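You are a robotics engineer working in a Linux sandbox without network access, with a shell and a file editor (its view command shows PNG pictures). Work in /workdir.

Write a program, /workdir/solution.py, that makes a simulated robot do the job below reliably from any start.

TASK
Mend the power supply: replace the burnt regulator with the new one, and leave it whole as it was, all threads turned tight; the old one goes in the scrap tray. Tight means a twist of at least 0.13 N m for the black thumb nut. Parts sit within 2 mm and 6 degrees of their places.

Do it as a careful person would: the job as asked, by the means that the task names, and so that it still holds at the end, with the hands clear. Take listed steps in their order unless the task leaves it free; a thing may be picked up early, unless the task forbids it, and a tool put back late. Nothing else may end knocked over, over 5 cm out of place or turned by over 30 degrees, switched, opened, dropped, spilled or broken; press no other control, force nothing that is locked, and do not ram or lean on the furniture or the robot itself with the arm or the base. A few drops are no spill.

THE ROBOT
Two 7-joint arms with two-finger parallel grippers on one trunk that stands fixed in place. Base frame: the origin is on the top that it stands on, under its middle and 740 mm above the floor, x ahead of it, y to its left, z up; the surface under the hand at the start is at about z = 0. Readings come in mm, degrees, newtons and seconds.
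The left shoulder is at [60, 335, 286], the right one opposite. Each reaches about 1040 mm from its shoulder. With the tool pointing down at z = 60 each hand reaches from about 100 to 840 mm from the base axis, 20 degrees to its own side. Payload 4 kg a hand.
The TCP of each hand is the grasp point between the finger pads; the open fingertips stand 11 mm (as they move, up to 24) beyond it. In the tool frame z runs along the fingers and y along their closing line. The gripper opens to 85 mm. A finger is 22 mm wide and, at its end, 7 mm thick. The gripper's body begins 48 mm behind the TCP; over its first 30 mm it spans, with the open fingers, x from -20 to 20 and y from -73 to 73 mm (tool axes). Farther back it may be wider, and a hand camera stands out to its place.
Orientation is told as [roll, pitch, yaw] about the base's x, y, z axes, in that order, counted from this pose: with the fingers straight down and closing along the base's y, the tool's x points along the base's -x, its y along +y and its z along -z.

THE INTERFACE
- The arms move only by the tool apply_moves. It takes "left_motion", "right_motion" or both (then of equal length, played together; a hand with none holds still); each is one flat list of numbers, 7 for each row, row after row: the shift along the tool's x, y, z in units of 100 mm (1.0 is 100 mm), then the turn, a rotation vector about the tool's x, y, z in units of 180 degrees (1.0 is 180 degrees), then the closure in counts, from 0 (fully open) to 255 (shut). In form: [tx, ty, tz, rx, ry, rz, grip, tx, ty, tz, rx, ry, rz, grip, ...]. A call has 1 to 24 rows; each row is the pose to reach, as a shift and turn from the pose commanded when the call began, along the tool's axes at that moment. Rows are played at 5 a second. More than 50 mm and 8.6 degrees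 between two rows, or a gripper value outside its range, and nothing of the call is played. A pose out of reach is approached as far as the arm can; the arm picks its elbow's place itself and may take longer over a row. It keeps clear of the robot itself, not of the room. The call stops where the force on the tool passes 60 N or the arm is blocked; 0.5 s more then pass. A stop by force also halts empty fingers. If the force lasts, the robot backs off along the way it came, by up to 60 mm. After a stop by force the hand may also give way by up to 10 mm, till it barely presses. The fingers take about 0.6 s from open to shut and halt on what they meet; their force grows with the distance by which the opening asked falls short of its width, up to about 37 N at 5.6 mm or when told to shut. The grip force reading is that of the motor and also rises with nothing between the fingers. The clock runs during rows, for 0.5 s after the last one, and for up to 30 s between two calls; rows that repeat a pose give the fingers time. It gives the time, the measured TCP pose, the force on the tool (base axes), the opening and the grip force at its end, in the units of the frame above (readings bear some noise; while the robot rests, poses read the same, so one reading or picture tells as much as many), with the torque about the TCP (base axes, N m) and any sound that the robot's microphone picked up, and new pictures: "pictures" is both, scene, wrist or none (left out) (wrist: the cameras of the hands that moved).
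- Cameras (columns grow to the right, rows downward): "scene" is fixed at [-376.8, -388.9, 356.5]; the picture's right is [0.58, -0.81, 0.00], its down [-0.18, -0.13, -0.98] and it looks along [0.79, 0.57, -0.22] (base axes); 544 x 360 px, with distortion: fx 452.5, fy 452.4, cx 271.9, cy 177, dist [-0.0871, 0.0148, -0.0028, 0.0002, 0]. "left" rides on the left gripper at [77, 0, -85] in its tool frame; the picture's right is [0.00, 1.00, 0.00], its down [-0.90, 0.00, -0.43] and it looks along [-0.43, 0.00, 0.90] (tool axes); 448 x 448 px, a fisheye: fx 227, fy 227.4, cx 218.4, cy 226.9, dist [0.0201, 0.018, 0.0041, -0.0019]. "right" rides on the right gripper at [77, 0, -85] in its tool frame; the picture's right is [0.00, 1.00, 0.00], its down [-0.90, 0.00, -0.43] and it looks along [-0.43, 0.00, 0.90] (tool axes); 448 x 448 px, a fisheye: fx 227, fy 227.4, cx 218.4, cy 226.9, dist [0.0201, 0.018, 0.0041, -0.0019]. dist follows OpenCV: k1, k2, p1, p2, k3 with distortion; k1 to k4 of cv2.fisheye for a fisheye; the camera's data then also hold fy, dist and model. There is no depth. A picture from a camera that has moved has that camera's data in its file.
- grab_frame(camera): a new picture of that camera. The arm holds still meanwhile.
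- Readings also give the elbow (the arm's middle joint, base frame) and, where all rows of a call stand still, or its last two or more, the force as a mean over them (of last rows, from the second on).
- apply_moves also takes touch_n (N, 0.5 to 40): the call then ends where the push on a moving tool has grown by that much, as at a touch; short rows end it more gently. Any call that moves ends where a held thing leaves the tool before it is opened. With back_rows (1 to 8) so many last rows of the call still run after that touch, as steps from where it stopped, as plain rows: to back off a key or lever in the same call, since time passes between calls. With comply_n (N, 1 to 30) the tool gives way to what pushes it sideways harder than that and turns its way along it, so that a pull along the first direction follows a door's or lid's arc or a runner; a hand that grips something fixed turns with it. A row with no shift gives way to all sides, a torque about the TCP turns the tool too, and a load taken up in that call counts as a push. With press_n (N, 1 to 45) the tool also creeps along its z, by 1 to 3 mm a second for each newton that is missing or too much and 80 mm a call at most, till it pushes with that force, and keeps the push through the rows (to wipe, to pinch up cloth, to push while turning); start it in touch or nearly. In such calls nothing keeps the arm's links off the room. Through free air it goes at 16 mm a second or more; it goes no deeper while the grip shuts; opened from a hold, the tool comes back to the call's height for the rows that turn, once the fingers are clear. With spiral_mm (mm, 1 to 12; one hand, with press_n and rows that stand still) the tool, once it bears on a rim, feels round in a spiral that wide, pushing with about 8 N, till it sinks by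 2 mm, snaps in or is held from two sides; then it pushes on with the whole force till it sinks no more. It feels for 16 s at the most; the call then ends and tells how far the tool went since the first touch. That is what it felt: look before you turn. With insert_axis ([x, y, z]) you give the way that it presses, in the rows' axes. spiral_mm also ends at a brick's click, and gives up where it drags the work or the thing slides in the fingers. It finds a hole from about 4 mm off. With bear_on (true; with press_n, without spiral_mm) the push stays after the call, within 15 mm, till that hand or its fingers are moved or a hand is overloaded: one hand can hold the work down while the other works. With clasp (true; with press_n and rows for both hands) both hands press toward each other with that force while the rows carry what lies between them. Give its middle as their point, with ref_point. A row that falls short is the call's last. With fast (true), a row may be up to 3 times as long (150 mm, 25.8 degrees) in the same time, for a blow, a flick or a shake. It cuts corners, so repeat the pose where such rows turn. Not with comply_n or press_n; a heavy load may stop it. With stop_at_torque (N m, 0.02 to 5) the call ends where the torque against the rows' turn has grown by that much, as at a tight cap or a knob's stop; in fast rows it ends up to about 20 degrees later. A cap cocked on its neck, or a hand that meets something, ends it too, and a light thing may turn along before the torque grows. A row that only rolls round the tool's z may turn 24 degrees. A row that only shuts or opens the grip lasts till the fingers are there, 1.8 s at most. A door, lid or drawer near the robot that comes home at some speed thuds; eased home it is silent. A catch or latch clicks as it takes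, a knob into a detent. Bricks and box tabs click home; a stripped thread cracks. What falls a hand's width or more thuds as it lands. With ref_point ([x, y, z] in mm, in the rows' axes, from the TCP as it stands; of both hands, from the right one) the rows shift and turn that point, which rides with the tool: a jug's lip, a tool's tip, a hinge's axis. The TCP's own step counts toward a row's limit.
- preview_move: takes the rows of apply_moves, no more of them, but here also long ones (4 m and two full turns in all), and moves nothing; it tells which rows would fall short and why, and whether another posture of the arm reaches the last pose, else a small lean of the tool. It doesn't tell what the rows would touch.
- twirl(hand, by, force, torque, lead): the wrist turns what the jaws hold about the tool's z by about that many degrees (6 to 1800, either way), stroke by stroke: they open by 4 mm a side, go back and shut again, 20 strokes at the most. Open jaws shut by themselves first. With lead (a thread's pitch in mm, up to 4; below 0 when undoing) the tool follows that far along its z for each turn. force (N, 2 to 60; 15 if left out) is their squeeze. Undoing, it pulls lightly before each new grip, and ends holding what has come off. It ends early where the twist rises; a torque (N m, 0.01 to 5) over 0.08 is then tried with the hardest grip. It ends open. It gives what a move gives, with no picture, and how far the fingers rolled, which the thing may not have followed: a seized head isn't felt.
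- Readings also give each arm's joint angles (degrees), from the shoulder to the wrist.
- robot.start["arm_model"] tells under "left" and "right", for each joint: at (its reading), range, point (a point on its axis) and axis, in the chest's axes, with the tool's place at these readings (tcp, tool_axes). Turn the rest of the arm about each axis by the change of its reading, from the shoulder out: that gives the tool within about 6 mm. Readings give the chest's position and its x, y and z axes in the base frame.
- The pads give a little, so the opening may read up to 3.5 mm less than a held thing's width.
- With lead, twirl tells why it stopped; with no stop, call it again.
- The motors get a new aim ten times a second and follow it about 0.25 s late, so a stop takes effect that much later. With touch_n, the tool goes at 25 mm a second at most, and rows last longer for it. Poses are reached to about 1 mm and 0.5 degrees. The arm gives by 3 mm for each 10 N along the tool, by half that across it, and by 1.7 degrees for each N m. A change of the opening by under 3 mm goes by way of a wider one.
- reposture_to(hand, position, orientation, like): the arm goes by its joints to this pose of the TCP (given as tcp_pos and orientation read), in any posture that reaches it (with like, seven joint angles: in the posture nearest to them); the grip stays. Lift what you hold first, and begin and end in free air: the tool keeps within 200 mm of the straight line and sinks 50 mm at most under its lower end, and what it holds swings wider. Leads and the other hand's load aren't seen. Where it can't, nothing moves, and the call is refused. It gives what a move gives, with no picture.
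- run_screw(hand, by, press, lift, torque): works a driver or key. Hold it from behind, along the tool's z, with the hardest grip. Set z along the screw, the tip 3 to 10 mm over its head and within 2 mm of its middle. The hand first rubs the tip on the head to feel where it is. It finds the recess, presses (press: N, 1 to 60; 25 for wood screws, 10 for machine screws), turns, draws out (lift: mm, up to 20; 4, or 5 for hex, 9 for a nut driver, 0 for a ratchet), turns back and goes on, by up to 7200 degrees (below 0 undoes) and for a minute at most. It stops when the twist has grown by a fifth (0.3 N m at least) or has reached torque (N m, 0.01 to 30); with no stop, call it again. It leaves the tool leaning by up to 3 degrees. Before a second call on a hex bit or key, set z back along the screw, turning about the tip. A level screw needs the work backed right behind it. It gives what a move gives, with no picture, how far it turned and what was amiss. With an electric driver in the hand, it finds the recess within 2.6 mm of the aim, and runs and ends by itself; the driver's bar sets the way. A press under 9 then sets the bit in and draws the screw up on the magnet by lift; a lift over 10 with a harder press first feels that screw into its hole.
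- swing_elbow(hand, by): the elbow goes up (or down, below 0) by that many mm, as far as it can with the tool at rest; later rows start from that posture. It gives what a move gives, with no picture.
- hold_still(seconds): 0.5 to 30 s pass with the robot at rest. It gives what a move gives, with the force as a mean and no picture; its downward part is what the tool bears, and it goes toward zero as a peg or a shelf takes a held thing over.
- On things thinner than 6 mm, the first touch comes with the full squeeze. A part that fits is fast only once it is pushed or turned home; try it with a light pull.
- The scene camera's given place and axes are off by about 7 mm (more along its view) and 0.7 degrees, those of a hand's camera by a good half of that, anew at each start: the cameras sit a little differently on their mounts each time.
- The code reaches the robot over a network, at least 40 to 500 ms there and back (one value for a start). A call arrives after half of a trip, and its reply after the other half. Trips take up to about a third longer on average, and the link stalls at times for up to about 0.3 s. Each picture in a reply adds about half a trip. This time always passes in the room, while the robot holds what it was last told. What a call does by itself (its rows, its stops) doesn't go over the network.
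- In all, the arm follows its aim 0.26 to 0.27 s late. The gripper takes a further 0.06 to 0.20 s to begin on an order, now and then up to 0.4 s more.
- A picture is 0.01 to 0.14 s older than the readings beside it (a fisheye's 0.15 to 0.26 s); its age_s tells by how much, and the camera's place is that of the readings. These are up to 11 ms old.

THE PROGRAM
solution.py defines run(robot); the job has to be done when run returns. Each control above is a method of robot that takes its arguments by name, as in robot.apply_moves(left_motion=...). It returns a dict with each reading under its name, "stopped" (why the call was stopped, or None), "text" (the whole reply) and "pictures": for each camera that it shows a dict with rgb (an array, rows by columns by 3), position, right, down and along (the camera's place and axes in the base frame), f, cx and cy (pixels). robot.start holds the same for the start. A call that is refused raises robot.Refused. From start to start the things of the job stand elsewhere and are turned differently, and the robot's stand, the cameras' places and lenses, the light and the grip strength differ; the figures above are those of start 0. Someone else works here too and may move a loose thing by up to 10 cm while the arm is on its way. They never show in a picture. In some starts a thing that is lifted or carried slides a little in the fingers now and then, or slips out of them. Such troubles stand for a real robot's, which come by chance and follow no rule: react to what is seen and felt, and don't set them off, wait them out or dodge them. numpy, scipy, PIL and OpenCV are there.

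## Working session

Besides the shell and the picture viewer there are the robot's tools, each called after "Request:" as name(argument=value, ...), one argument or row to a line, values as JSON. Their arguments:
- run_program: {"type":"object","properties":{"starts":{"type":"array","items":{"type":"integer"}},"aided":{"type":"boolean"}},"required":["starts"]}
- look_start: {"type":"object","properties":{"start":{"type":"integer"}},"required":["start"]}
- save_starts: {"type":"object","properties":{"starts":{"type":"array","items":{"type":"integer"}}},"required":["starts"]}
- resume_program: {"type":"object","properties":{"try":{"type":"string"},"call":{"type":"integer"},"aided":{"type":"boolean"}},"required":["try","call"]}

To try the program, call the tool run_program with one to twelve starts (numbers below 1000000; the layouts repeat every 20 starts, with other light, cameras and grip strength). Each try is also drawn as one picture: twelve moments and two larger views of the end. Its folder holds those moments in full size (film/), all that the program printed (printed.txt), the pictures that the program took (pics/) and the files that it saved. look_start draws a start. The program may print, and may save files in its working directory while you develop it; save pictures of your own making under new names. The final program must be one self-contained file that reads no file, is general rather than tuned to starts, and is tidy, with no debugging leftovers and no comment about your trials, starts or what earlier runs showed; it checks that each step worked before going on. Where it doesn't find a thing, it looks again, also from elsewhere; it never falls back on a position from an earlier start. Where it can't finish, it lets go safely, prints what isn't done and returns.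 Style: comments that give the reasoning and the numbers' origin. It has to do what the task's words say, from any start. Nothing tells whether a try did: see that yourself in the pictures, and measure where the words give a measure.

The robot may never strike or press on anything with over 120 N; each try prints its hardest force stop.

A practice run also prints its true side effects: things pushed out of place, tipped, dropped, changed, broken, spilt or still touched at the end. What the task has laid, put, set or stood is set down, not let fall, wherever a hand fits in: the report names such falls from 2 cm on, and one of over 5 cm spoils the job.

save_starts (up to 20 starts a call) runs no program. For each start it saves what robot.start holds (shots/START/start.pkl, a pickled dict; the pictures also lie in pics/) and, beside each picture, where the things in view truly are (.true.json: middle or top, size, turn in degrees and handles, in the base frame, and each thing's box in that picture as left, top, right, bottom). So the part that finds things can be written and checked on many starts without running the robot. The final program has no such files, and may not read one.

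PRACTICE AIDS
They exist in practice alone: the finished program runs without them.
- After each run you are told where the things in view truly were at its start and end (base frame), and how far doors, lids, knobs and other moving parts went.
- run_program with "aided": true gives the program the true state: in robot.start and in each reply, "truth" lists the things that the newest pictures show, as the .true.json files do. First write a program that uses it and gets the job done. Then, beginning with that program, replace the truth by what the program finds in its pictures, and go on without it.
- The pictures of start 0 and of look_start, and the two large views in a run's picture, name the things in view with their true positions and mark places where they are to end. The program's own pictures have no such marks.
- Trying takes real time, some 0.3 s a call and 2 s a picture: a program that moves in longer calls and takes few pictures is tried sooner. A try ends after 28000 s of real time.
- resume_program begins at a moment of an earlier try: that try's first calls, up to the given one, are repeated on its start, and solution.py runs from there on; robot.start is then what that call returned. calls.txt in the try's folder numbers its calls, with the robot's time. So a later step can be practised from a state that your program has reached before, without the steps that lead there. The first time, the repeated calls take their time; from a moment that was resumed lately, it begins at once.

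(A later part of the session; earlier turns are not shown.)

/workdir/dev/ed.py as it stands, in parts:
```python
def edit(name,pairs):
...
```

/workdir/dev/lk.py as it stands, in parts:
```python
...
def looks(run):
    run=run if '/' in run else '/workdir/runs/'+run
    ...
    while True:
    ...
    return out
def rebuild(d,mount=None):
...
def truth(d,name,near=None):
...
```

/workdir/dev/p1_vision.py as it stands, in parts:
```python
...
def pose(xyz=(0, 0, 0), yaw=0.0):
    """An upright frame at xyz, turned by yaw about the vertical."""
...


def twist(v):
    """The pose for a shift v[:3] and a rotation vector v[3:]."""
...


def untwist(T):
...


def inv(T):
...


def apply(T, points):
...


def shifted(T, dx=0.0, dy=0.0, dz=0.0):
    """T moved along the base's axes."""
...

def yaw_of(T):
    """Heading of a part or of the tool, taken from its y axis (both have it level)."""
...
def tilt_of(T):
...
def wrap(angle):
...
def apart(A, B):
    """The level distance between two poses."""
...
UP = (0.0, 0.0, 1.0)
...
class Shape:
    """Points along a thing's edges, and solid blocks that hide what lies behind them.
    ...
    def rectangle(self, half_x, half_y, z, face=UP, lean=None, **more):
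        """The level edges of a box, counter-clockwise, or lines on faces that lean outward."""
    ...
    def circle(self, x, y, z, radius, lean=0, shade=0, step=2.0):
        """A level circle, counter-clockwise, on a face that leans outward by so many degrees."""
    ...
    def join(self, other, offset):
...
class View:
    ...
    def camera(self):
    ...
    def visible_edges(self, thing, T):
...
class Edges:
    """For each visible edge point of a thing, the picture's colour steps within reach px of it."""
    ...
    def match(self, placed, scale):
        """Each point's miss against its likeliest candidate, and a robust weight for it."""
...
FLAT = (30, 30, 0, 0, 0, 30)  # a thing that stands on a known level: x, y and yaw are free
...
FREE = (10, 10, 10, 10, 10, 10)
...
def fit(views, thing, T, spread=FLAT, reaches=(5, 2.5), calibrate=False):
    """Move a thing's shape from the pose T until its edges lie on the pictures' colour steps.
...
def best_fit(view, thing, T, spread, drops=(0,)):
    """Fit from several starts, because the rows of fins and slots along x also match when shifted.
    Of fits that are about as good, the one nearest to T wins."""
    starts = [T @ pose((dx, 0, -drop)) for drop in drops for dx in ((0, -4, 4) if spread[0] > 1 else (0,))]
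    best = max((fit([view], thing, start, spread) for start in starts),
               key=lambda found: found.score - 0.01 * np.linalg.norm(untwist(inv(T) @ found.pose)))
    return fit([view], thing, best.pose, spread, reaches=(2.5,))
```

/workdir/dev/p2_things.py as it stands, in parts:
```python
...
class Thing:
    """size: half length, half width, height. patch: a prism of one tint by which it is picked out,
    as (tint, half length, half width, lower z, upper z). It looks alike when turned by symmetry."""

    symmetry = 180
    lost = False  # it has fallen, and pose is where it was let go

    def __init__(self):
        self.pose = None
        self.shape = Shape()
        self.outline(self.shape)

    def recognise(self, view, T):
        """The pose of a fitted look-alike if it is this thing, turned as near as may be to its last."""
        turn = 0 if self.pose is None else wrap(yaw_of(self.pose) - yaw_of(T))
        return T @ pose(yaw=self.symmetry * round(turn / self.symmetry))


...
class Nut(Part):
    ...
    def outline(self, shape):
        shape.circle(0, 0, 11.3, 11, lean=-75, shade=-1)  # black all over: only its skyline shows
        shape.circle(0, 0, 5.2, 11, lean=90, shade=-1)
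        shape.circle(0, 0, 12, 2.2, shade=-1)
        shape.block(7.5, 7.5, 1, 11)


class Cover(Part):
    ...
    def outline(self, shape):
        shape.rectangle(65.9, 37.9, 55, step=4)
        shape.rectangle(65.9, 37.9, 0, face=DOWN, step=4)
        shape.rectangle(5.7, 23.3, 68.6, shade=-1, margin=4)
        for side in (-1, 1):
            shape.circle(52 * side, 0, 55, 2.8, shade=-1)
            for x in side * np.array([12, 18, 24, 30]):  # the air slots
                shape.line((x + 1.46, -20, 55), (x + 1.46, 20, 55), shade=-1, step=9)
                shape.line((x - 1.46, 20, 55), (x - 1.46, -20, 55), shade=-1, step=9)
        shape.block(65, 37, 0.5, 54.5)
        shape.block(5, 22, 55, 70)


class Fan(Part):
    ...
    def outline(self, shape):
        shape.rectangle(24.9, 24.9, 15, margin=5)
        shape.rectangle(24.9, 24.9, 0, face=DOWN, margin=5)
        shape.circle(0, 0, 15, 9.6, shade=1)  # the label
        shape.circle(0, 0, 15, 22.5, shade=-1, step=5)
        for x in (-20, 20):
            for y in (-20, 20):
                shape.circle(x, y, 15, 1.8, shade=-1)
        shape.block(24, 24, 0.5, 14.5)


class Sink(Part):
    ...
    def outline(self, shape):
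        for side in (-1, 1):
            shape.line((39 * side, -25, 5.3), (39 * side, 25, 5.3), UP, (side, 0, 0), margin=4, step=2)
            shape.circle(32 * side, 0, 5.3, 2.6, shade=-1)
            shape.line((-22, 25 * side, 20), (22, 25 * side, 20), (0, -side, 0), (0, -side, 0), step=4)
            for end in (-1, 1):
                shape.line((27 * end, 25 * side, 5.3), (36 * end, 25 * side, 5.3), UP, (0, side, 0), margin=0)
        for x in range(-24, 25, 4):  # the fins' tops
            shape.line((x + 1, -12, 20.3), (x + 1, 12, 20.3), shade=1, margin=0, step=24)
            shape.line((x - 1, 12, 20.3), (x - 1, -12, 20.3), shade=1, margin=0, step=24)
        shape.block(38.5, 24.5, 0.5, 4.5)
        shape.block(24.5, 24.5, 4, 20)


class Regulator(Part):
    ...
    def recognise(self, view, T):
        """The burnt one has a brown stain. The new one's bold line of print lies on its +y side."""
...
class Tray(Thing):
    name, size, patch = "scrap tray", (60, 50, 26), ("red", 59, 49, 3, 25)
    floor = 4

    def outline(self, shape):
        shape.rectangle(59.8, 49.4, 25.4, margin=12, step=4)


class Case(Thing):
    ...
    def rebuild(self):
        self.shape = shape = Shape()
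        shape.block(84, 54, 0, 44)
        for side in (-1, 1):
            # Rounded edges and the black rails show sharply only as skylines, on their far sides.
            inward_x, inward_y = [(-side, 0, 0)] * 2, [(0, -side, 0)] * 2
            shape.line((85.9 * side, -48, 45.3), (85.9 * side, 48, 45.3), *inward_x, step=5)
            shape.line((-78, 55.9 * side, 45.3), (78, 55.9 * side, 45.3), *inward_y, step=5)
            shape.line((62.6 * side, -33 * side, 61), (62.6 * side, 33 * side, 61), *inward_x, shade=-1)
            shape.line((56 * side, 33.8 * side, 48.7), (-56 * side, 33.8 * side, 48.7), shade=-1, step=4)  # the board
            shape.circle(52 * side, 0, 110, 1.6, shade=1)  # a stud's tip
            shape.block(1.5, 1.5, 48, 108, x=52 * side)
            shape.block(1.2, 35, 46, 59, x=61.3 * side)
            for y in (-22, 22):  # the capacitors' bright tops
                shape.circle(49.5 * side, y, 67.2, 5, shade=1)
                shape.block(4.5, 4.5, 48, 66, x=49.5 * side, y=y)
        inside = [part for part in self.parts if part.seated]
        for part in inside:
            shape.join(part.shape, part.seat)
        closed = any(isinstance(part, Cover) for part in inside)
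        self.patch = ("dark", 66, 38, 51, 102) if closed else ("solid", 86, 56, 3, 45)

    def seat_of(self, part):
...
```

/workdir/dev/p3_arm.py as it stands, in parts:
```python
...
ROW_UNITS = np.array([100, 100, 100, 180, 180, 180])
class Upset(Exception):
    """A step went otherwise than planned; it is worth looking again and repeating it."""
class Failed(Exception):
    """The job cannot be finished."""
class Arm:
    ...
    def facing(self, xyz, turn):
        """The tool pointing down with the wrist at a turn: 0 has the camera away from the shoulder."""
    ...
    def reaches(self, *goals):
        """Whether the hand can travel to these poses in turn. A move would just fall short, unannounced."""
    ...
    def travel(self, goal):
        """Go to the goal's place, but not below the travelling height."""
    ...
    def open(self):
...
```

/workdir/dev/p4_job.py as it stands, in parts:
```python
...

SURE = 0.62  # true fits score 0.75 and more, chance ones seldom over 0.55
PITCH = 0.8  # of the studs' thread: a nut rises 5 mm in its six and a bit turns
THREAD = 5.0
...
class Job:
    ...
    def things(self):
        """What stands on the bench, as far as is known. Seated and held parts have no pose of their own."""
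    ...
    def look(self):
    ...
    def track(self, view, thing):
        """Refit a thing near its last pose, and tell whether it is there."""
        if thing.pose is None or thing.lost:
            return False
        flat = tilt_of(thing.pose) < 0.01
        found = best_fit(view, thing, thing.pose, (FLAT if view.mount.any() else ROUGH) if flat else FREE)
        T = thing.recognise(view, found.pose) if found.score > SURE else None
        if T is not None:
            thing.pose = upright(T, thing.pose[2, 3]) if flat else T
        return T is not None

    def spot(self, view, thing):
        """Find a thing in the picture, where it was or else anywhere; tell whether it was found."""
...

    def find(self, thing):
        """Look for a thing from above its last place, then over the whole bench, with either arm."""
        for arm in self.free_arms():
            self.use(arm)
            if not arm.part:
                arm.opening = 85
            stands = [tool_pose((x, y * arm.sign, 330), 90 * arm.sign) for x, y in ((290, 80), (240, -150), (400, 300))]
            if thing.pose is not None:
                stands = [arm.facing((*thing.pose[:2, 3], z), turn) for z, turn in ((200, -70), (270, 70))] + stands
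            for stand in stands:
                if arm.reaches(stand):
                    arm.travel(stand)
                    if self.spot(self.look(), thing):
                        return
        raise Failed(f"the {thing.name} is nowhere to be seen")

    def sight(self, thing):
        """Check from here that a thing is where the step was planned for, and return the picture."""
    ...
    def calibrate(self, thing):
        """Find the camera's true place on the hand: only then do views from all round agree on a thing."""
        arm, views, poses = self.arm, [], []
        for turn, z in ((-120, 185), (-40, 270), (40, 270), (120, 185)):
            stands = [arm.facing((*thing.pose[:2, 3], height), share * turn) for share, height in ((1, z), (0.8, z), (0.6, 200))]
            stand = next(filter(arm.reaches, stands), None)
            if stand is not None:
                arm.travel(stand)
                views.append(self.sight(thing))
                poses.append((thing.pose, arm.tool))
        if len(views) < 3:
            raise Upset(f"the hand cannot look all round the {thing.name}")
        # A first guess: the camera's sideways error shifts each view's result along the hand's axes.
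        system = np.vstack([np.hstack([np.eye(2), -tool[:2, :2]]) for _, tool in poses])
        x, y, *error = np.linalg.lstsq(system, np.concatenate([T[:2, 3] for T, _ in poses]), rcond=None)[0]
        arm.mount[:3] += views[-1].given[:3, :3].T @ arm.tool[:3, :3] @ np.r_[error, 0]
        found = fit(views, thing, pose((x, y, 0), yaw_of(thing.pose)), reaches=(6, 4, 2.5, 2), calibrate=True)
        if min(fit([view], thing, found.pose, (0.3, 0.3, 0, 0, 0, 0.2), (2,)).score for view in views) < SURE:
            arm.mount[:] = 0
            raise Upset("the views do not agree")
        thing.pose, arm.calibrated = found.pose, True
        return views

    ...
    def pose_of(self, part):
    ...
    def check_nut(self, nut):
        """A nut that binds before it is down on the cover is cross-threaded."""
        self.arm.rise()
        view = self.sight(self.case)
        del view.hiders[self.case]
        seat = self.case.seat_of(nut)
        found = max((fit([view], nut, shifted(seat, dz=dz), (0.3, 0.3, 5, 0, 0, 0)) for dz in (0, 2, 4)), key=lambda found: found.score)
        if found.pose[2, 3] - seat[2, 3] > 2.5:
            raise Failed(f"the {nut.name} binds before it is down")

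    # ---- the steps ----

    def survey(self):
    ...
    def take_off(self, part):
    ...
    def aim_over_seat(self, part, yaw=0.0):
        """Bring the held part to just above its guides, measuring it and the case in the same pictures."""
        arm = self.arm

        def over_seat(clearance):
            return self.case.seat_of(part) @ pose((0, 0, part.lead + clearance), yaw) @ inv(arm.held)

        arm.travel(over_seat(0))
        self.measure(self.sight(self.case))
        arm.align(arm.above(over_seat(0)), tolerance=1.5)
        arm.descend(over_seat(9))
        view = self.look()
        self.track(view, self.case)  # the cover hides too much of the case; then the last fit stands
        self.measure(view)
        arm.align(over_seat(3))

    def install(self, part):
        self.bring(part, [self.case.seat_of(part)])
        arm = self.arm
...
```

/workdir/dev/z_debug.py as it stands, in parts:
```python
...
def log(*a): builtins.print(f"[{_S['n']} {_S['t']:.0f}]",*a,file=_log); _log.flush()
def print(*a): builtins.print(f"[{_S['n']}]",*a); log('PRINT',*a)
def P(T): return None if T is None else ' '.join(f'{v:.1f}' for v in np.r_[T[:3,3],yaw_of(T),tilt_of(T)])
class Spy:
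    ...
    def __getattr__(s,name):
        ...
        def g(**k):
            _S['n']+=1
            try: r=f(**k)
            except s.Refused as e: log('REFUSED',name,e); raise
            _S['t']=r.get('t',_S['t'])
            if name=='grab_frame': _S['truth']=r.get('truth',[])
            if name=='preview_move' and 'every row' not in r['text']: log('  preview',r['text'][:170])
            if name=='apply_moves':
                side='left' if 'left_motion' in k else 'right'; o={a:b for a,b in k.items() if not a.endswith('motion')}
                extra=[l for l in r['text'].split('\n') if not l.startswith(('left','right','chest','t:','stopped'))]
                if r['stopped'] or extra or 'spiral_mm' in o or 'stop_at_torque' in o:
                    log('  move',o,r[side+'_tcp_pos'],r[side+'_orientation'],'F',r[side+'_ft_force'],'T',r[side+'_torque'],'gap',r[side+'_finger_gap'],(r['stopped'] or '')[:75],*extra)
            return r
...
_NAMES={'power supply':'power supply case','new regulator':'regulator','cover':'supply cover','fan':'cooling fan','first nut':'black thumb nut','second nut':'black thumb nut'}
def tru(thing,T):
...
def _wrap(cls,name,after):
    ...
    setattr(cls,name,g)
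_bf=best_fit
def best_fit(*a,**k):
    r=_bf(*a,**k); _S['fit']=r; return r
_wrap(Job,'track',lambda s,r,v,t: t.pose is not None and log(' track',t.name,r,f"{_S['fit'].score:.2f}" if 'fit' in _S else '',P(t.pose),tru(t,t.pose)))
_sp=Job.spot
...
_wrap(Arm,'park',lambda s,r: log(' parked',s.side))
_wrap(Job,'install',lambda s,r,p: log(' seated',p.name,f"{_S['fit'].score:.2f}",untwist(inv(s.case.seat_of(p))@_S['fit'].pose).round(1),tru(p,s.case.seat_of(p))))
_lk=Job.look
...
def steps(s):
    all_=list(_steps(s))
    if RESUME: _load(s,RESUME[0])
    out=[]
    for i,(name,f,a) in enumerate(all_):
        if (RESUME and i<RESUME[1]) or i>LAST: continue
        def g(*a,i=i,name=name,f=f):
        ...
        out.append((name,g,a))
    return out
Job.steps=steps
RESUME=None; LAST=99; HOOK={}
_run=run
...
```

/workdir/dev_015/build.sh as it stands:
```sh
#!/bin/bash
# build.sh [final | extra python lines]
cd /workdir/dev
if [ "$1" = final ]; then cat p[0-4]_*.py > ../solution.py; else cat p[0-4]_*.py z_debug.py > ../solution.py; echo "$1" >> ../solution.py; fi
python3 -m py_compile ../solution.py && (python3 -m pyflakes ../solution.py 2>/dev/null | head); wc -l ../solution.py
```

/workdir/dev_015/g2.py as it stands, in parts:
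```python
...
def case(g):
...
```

View /workdir/pics/a.png

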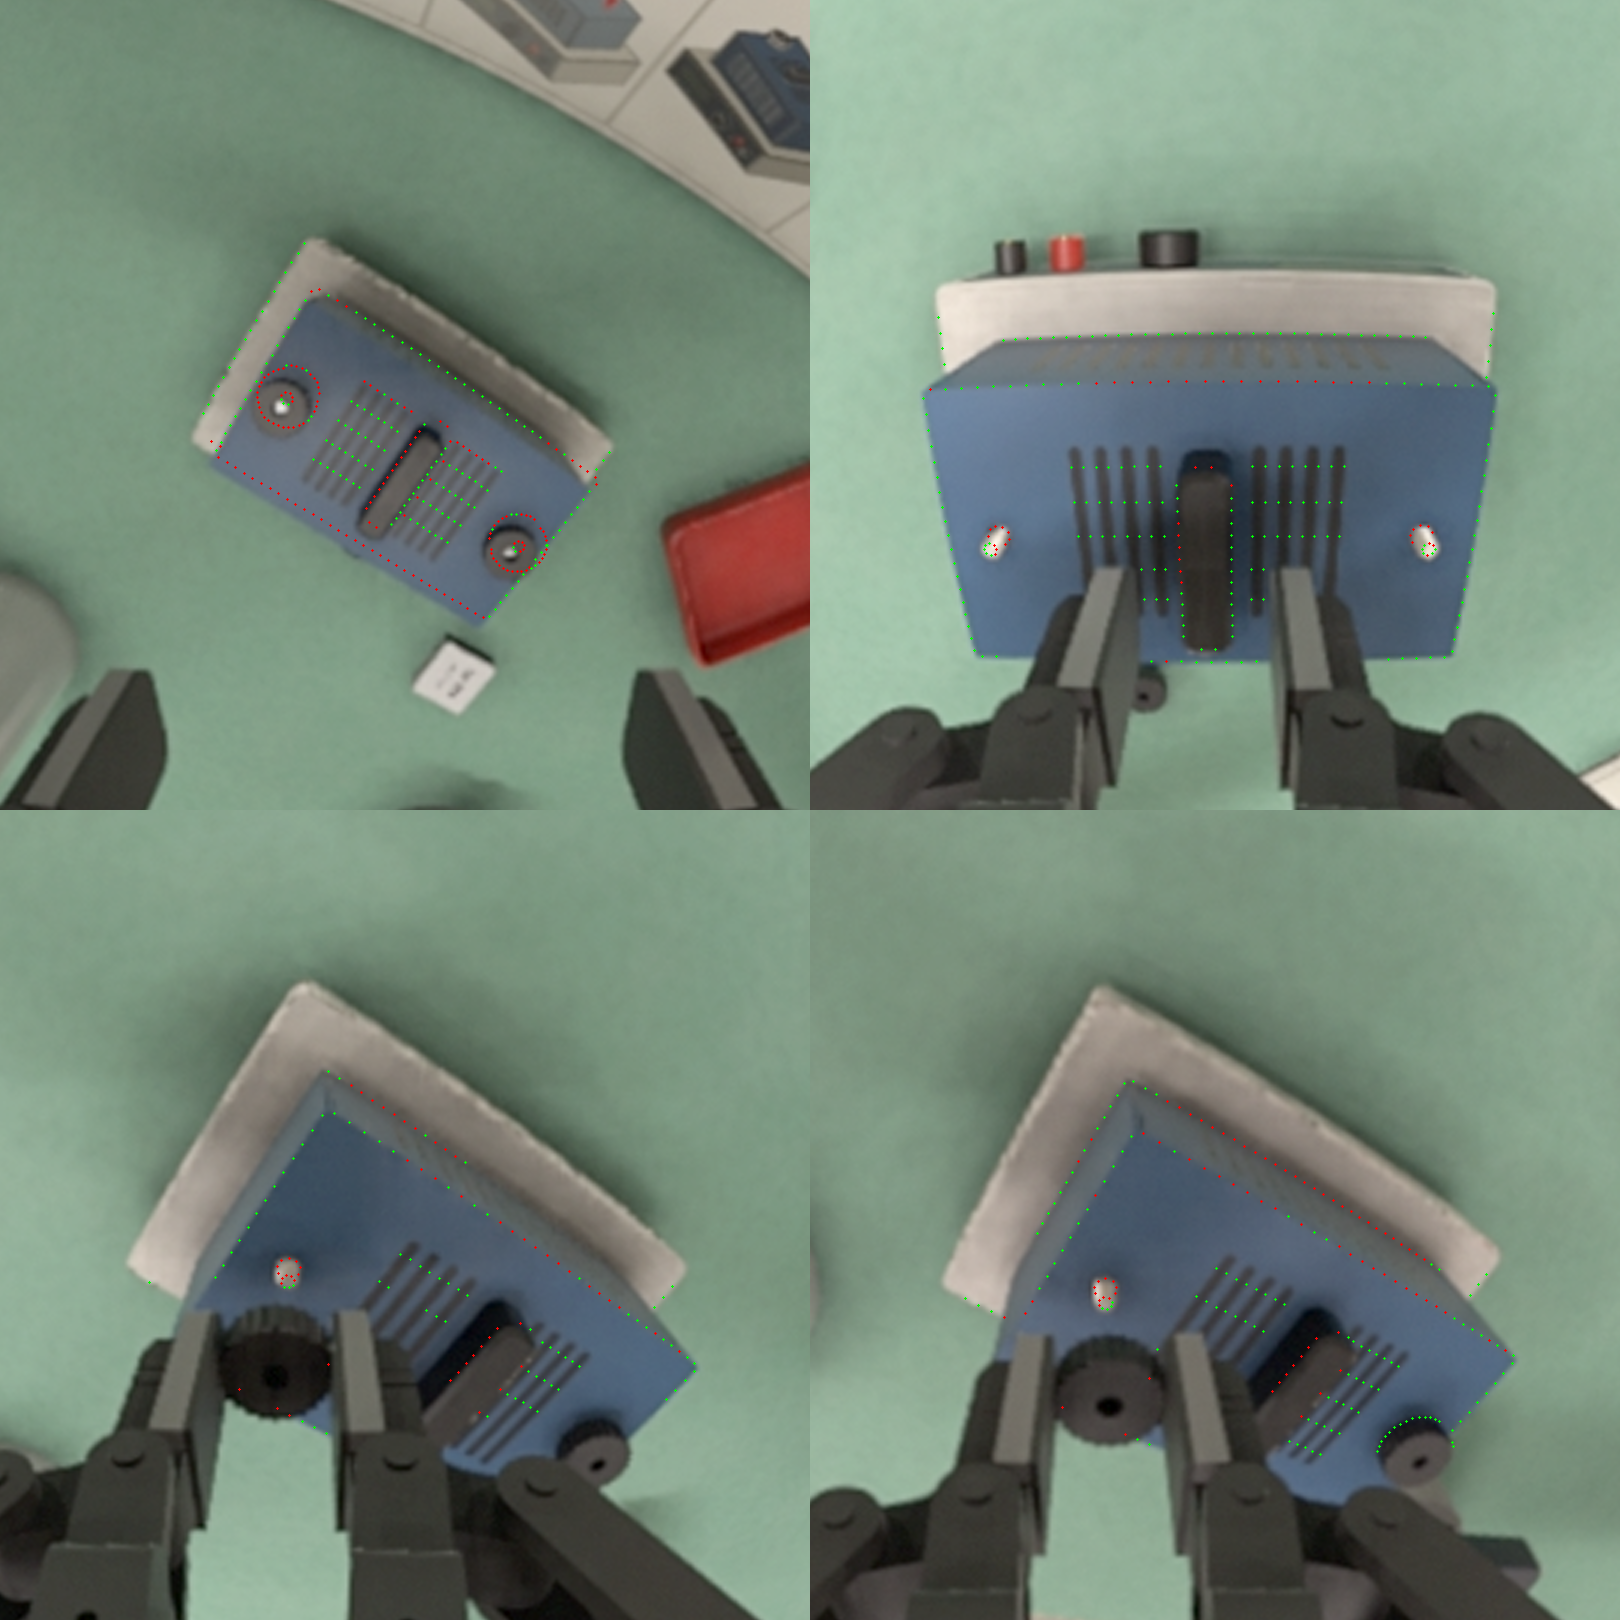

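```bash
cd /workdir/dev; cat > t7.py <<'E'
import lk,tools,sys,traceback
from lk import *
from collections import defaultdict
# tag rows with the source line through a tiny offset in the shade column
SRC=''.join(open(f).read() for f in sorted(glob.glob('/workdir/dev/p[0-4]_*.py'))).split('\n')
TAG={}
_add=Shape._add
def add(s,points,along,f1,f2,shade):
    fr=[f for f in traceback.extract_stack() if f.name in('outline','rebuild')][-1]
    k=TAG.setdefault(fr.lineno,len(TAG)+1); n=len(s.table); _add(s,points,along,f1,f2,shade); s.table[n:,8]+=0; s.table[n:,5]=k*1e-7+s.table[n:,5].round(3)
Shape._add=add
st=defaultdict(list)
for run in sorted(glob.glob(sys.argv[1])):
    for n,d in looks(run).items():
        if not d['calibrated']: continue
        job,v=rebuild(d)
        items=[(t,t.pose,'bench') for t in job.things() if apart(t.pose,d['tool'])<70 and tilt_of(t.pose)<0.01]
        if job.arm.part: items.append((job.arm.part,d['tool']@d['held'],'hand'))
        for t,T,where in items:
            tr=truth(d,t.name,T)
            if tr is None or (apart(tr,T)>4 and t is not job.tray): continue
            if where=='hand': 
                if abs(tr[2,3]-T[2,3])>2.5: continue
                f=fit([v],t,T,(0.3,0.3,0.3,0,0,0.3),reaches=(2.5,))
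            else: f=fit([v],t,T,FLAT)
            tab=v.visible_edges(t,f.pose); e=Edges(v,t,f.pose,3.5)
            if not len(tab): continue
            miss,w=e.match(np.zeros(len(tab)),2.0)
            eye=apply(inv(f.pose),v.camera()[:3,3])-tab[:,:3]; dist=np.linalg.norm(eye,axis=1); left=np.cross(UP,tab[:,3:6]); side=(eye*left).sum(1)/dist
            for k,m,ww,dd,s in zip(np.round((tab[:,5]-tab[:,5].round(3))*1e7),miss,w,dist,side): st[int(k)].append((m,ww,dd,s))
for line,k in sorted(TAG.items()):
    a=np.array(st[k]); 
    if not len(a): continue
    out=[]
    for lo,hi in((-1,-0.35),(-0.35,-0.1),(-0.1,0.1),(0.1,0.35),(0.35,1)):
        b=a[(a[:,3]>=lo)&(a[:,3]<hi)]
        if len(b)<30: out.append('      -     '); continue
        g=b[b[:,1]>0.2]; out.append(f"{((abs(b[:,0])<0.8)&(b[:,1]>0.3)).mean():.2f} {np.median(g[:,0]*g[:,2]/227) if len(g) else 0:+.2f}  ")
    print(f'{len(a):6d}',''.join(out),SRC[line-1].strip()[6:75])
E
time python3 t7.py '/workdir/runs/016_*'
```

```text
  3591       -     0.72 -0.56  0.85 -0.00  0.89 +0.22  0.82 +0.12   circle(0, 0, 11.3, 11, lean=-75, shade=-1)  # black all over: only it
  2577 0.85 -0.12  0.87 +0.15        -           -           -      circle(0, 0, 5.2, 11, lean=90, shade=-1)
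  1516 0.69 +0.14  0.72 +0.10  0.81 -0.10  0.96 -0.16  0.61 -0.40   circle(0, 0, 12, 2.2, shade=-1)
 12771 0.58 -0.04  0.71 -0.06  0.89 -0.09  0.99 -0.07  0.96 -0.07   rectangle(65.9, 37.9, 55, step=4)
  4599       -     0.75 -0.01        -           -           -      rectangle(65.9, 37.9, 0, face=DOWN, step=4)
  3538 0.05 -0.31  0.21 -0.02  0.72 -0.34  0.45 -0.54  0.55 -0.55   rectangle(5.7, 23.3, 68.6, shade=-1, margin=4)
  1711 0.46 +0.04  0.46 -0.03  0.42 -0.13  0.44 -0.08  0.91 -0.09   circle(52 * side, 0, 55, 2.8, shade=-1)
  4567 0.93 +0.05  1.00 +0.01  1.00 -0.03  1.00 -0.07  0.98 -0.11   line((x + 1.46, -20, 55), (x + 1.46, 20, 55), shade=-1, step=9)
  4542 0.90 +0.15  0.97 +0.03  1.00 -0.02  1.00 -0.03  0.97 -0.06   line((x - 1.46, 20, 55), (x - 1.46, -20, 55), shade=-1, step=9)
  3272 0.65 -0.06  0.90 -0.16  0.86 -0.12  0.88 -0.06  0.93 -0.09   rectangle(24.9, 24.9, 15, margin=5)
   980 0.93 -0.01  0.90 +0.00        -           -           -      rectangle(24.9, 24.9, 0, face=DOWN, margin=5)
  1980 1.00 -0.04  1.00 -0.05  1.00 +0.01  0.98 +0.02  0.94 -0.04   circle(0, 0, 15, 9.6, shade=1)  # the label
  1848 0.55 -0.11  0.68 -0.17  0.58 +0.28  0.67 -0.08  0.89 -0.11   circle(0, 0, 15, 22.5, shade=-1, step=5)
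  2112 0.99 -0.02  0.97 +0.03  0.96 +0.17  0.98 -0.03  0.98 -0.06   circle(x, y, 15, 1.8, shade=-1)
  3578 1.00 -0.17  0.84 -0.28        -     0.77 +0.37  0.86 +0.06   line((39 * side, -25, 5.3), (39 * side, 25, 5.3), UP, (side, 0, 0), m
  1091       -     0.82 -0.17  0.75 -0.10  0.45 +0.14  0.46 +0.36   circle(32 * side, 0, 5.3, 2.6, shade=-1)
   973       -     0.82 +0.11        -     0.84 -0.02  0.73 -0.02   line((-22, 25 * side, 20), (22, 25 * side, 20), (0, -side, 0), (0, -s
  1164       -     0.86 +0.08  0.98 -0.08  0.85 -0.03        -      line((27 * end, 25 * side, 5.3), (36 * end, 25 * side, 5.3), UP, (0, 
  2180 0.93 +0.17  0.91 +0.11  0.58 +0.15  0.81 -0.09  0.92 -0.15   line((x + 1, -12, 20.3), (x + 1, 12, 20.3), shade=1, margin=0, step=2
  2191 0.95 +0.14  0.79 +0.08  0.58 +0.16  0.98 -0.08  0.95 -0.12   line((x - 1, 12, 20.3), (x - 1, -12, 20.3), shade=1, margin=0, step=2
  3110       -           -     0.94 -0.20  0.89 -0.08  0.93 -0.02   rectangle(19.9, 17.9, 13.7, lean=-80, margin=3, step=2)  # the lid's 
  1431 0.94 +0.00  1.00 -0.07        -           -           -      rectangle(19.9, 17.9, 12, lean=80, shade=1, margin=3, step=2)  # wher
   703 0.68 +0.13  0.81 +0.09        -           -           -      rectangle(20, 17.5, 0, face=DOWN, margin=4, step=4)
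  1208       -     0.90 +0.05  0.88 +0.04  0.65 +0.40  0.44 +0.46   rectangle(59.8, 49.4, 25.4, margin=12, step=4)
  3836 0.84 +0.23  0.95 +0.17        -     0.95 -0.05  0.79 -0.35   line((85.9 * side, -48, 45.3), (85.9 * side, 48, 45.3), *inward_x, st
  8721 0.99 +0.08  0.98 +0.05        -     0.99 -0.13  0.99 -0.10   line((-78, 55.9 * side, 45.3), (78, 55.9 * side, 45.3), *inward_y, st
  2710       -           -           -     0.97 +0.00  0.94 -0.08   line((62.6 * side, -33 * side, 61), (62.6 * side, 33 * side, 61), *in
  7658       -     0.93 -0.02  1.00 +0.18  0.97 +0.00        -      line((56 * side, 33.8 * side, 48.7), (-56 * side, 33.8 * side, 48.7),
  3254 0.52 +0.10  0.59 -0.02  0.64 -0.28  0.75 -0.21  0.93 -0.07   circle(52 * side, 0, 110, 1.6, shade=1)  # a stud's tip
  9398 0.98 -0.11  0.99 +0.02  1.00 +0.05  0.99 +0.05  0.98 +0.03   circle(49.5 * side, y, 67.2, 5, shade=1)
real	2m15.004s
user	3m9.066s
sys	0m5.600s
```

```bash
cd /workdir/dev; python3 - <<'E'
from ed import edit
edit('p1_vision.py',[
('''    starts = [T @ pose((dx, 0, -drop)) for drop in drops for dx in ((0, -4, 4) if spread[0] > 1 else (0,))]
''','''    shifts = [(0, 0)] + [(-4, 0), (4, 0)] * (spread[0] > 1) + [(0, -4), (0, 4)] * (spread[1] > 1)
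    starts = [T @ pose((*shift, -drop)) for drop in drops for shift in shifts]
'''),
("    \"\"\"Fit from several starts, because the rows of fins and slots along x also match when shifted.","    \"\"\"Fit from several starts, because rows of fins and slots also match when shifted."),
])
edit('p2_things.py',[
("lean=-75, shade=-1)  # black all over","lean=-82, shade=-1)  # black all over"),
("shape.circle(0, 0, 5.2, 11, lean=90, shade=-1)","shape.circle(0, 0, 5.2, 11, lean=82, shade=-1)"),
("shape.rectangle(5.7, 23.3, 68.6, shade=-1, margin=4)","shape.rectangle(6.1, 23.7, 69, lean=-80, shade=-1, margin=4)  # the handle"),
("            shape.circle(52 * side, 0, 55, 2.8, shade=-1)\n",""),
("        shape.circle(0, 0, 15, 22.5, shade=-1, step=5)\n",""),
("shape.circle(32 * side, 0, 5.3, 2.6, shade=-1)","shape.circle(32 * side, 0, 5.3, 2.7, lean=80, shade=-1)"),
("shape.circle(52 * side, 0, 110, 1.6, shade=1)","shape.circle(52 * side, 0, 110, 1.7, lean=-82, shade=1)"),
("shape.rectangle(59.8, 49.4, 25.4, margin=12, step=4)","shape.rectangle(59.6, 49.2, 25, margin=12, step=4)"),
("    symmetry = 180\n","    symmetry = 180\n    sure = 0.62  # true fits score 0.7 and more, chance ones seldom over 0.55\n"),
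("    floor = 4\n","    floor = 4\n    sure = 0.4  # its rim is faint, but its tint is unmistakable\n"),
])
edit('p4_job.py',[
("SURE = 0.62  # true fits score 0.75 and more, chance ones seldom over 0.55\n",""),
('''        T = thing.recognise(view, found.pose) if found.score > SURE else None
        if T is not None:
            thing.pose''','''        unmoved = apart(found.pose, thing.pose) < 2  # a fit that confirms the last one needs less proof
        T = thing.recognise(view, found.pose) if found.score > thing.sure - 0.15 * unmoved else None
        if T is not None:
            thing.pose'''),
("found.score > SURE else","found.score > thing.sure else"),
("for view in views) < SURE:","for view in views) < thing.sure:"),
('''                views.append(self.sight(thing))
                poses.append((thing.pose, arm.tool))
        if len(views) < 3:
            raise Upset(f"the hand cannot look all round the {thing.name}")''','''                view = self.look()
                if self.spot(view, thing):
                    views.append(view)
                    poses.append((thing.pose, arm.tool))
        if len(views) < 3:
            self.find(thing)
            raise Upset(f"the {thing.name} was not seen from all round")'''),
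('''        view = self.sight(self.case)
        found = best_fit(view, part, self.case.seat_of(part), FREE, drops=(0, -4, -8))
        miss = untwist(inv(self.case.seat_of(part)) @ found.pose)
        if found.score < 0.5 or np.hypot(*miss[:2]) > 2 or miss[2] > 3 or np.abs(miss[3:]).max() > 4:
            part.pose, part.lost = found.pose, found.score < 0.5
            raise Upset(f"the {part.name} does not sit right")
        part.pose, part.seated = None, True
        self.case.rebuild()
''','''        view = self.look()
        self.track(view, self.case)
        if not self.sits(view, part):
            part.lost = True
            raise Upset(f"the {part.name} does not sit right")
'''),
('''    def find(self, thing):''','''    def sits(self, view, part):
        """Whether a part is in its seat, within the millimetre of play that it has there; if so, note it."""
        seat = self.case.seat_of(part)
        found = fit([view], part, seat, (0.5, 0.5, 0, 0, 0, 0.5), reaches=(2.5, 2))
        if found.score > part.sure and apart(found.pose, seat) < 1.8:
            part.pose, part.seated, part.lost = None, True, False
            self.case.rebuild()
        return part.seated

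    def find(self, thing):'''),
])
edit('z_debug.py',[
("_wrap(Job,'install',lambda s,r,p: log(' seated',p.name,f\"{_S['fit'].score:.2f}\",untwist(inv(s.case.seat_of(p))@_S['fit'].pose).round(1),tru(p,s.case.seat_of(p))))",
 "_wrap(Job,'sits',lambda s,r,v,p: log(' sits',p.name,r,f\"{_S['raw'].score:.2f}\",untwist(inv(s.case.seat_of(p))@_S['raw'].pose).round(1),tru(p,s.case.seat_of(p))))"),
("_bf=best_fit\n","_bf=best_fit; _fit=fit\ndef fit(*a,**k):\n    r=_fit(*a,**k); _S['raw']=r; return r\n"),
("t.pose is not None and log(' track'","t.pose is not None and not t.lost and log(' track'"),
("            _S['n']+=1\n","            _S['n']+=1\n            if name=='apply_moves' and _S.get('inject'):\n                r=_S['inject'](s,k)\n                if r: return r\n"),
("    if RESUME: _load","    _S['job']=s\n    if RESUME: _load"),
("RESUME=None;",'''def plan_drop(mode,value):
    """let go when the load passes a height over its seat / a distance from its seat / after a time"""
    def inject(spy,k):
        job=_S['job']; a=job.arm; key=a.side+'_motion'
        if not a.part or key not in k or 'press_n' in k: return
        rows=np.reshape(k[key],(-1,7)); Ts=[a.aim@a.held]+[a.aim@twist(r[:6]*ROW_UNITS)@a.held for r in rows]; seat=job.case.seat_of(a.part)
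        q=[(T[2,3] if apart(T,seat)<6 else np.nan) if mode=='height' else apart(T,seat) for T in Ts]
        hit=[i for i in range(len(rows)) if (q[i]-value)*(q[i+1]-value)<0]
        if not hit: return
        i=hit[0]; rows=rows[:i+3].copy(); rows[max(i-1,0)+1 if i else 0:,6]=round((85-a.grip.width-12)*3); _S['inject']=None
        spy._r.apply_moves(**{key:[float(x) for x in rows.ravel()]}); _S['n']+=1
        r=spy._r.apply_moves(**{key:[0,0,0,0,0,0,255]}); _S['t']=r['t']; log('DROPPED',a.part.name,mode,round(value),P(Ts[i+1]))
        return {**r,'stopped':'the held thing left the tool'}
    _S['inject']=inject
RESUME=None;'''),
])
E
cat > x_drop.py <<'E'
def drop_test(job,part):
    rng=_S.setdefault('rng',np.random.default_rng(int(abs(job.robot.start['right_tcp_pos'][0]*1000+job.robot.start['left_tcp_pos'][1]*77))))
    def true(part):
        c=[t for t in _S['truth'] if t['name']==_NAMES.get(part.name,part.name) and 'centre' in t]
        if isinstance(part,Nut) and len(c)==2:
            o=next(n for n in job.nuts if n is not part); oT=job.pose_of(o); c.sort(key=lambda t:-np.hypot(*(oT[:2,3]-t['centre'][:2])))
        return c[0] if c else None
    modes=['radius'] if isinstance(part,Nut) or rng.random()<0.3 else ['height','radius']
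    for mode in modes:
        plan_drop(mode,rng.uniform(110,134) if mode=='height' else rng.uniform(5,90))
        try: job.take_off(part)
        except Upset as u: log('upset',u)
        if not part.lost: return
        a=job.arm; a.opening=85
        for z,turn in ((200,-70),(270,0),(200,70)):
            st=a.facing((*part.pose[:2,3],z),turn)
            if a.reaches(st): a.travel(st); v=job.look()
        t=true(part)
        if t is None: raise Failed('gone')
        rel=apply(inv(job.case.pose),t['centre']).round()
        log('LANDED',part.name,mode,'rel',rel,'foot/top',t['foot_top_z'],'yaw',round(wrap(t['yaw']-yaw_of(job.case.pose))),'tilt',t['tilt'])
        if t['foot_top_z'][0]<5: part.pose,part.lost=pose((*t['centre'][:2],0),t['yaw']),False; return
        if isinstance(part,Nut) or not job.sits(v,part): raise Failed('on the case')
def HK(i): return lambda job,part=None: drop_test(job,part or job.burnt)
_first=None
def hook(i):
    def f(job,part=None):
        k=int(abs(job.robot.start['right_tcp_pos'][0]*10+job.robot.start['left_tcp_pos'][1]*10))%5
        if i<(1,2,3,4,4)[k]: return job.take_off(part)
        return drop_test(job,part or job.burnt)
    return f
HOOK={i:hook(i) for i in range(1,7)}; LAST=6
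E
./build.sh "$(cat x_drop.py)"
```

```text
1525 ../solution.py
```

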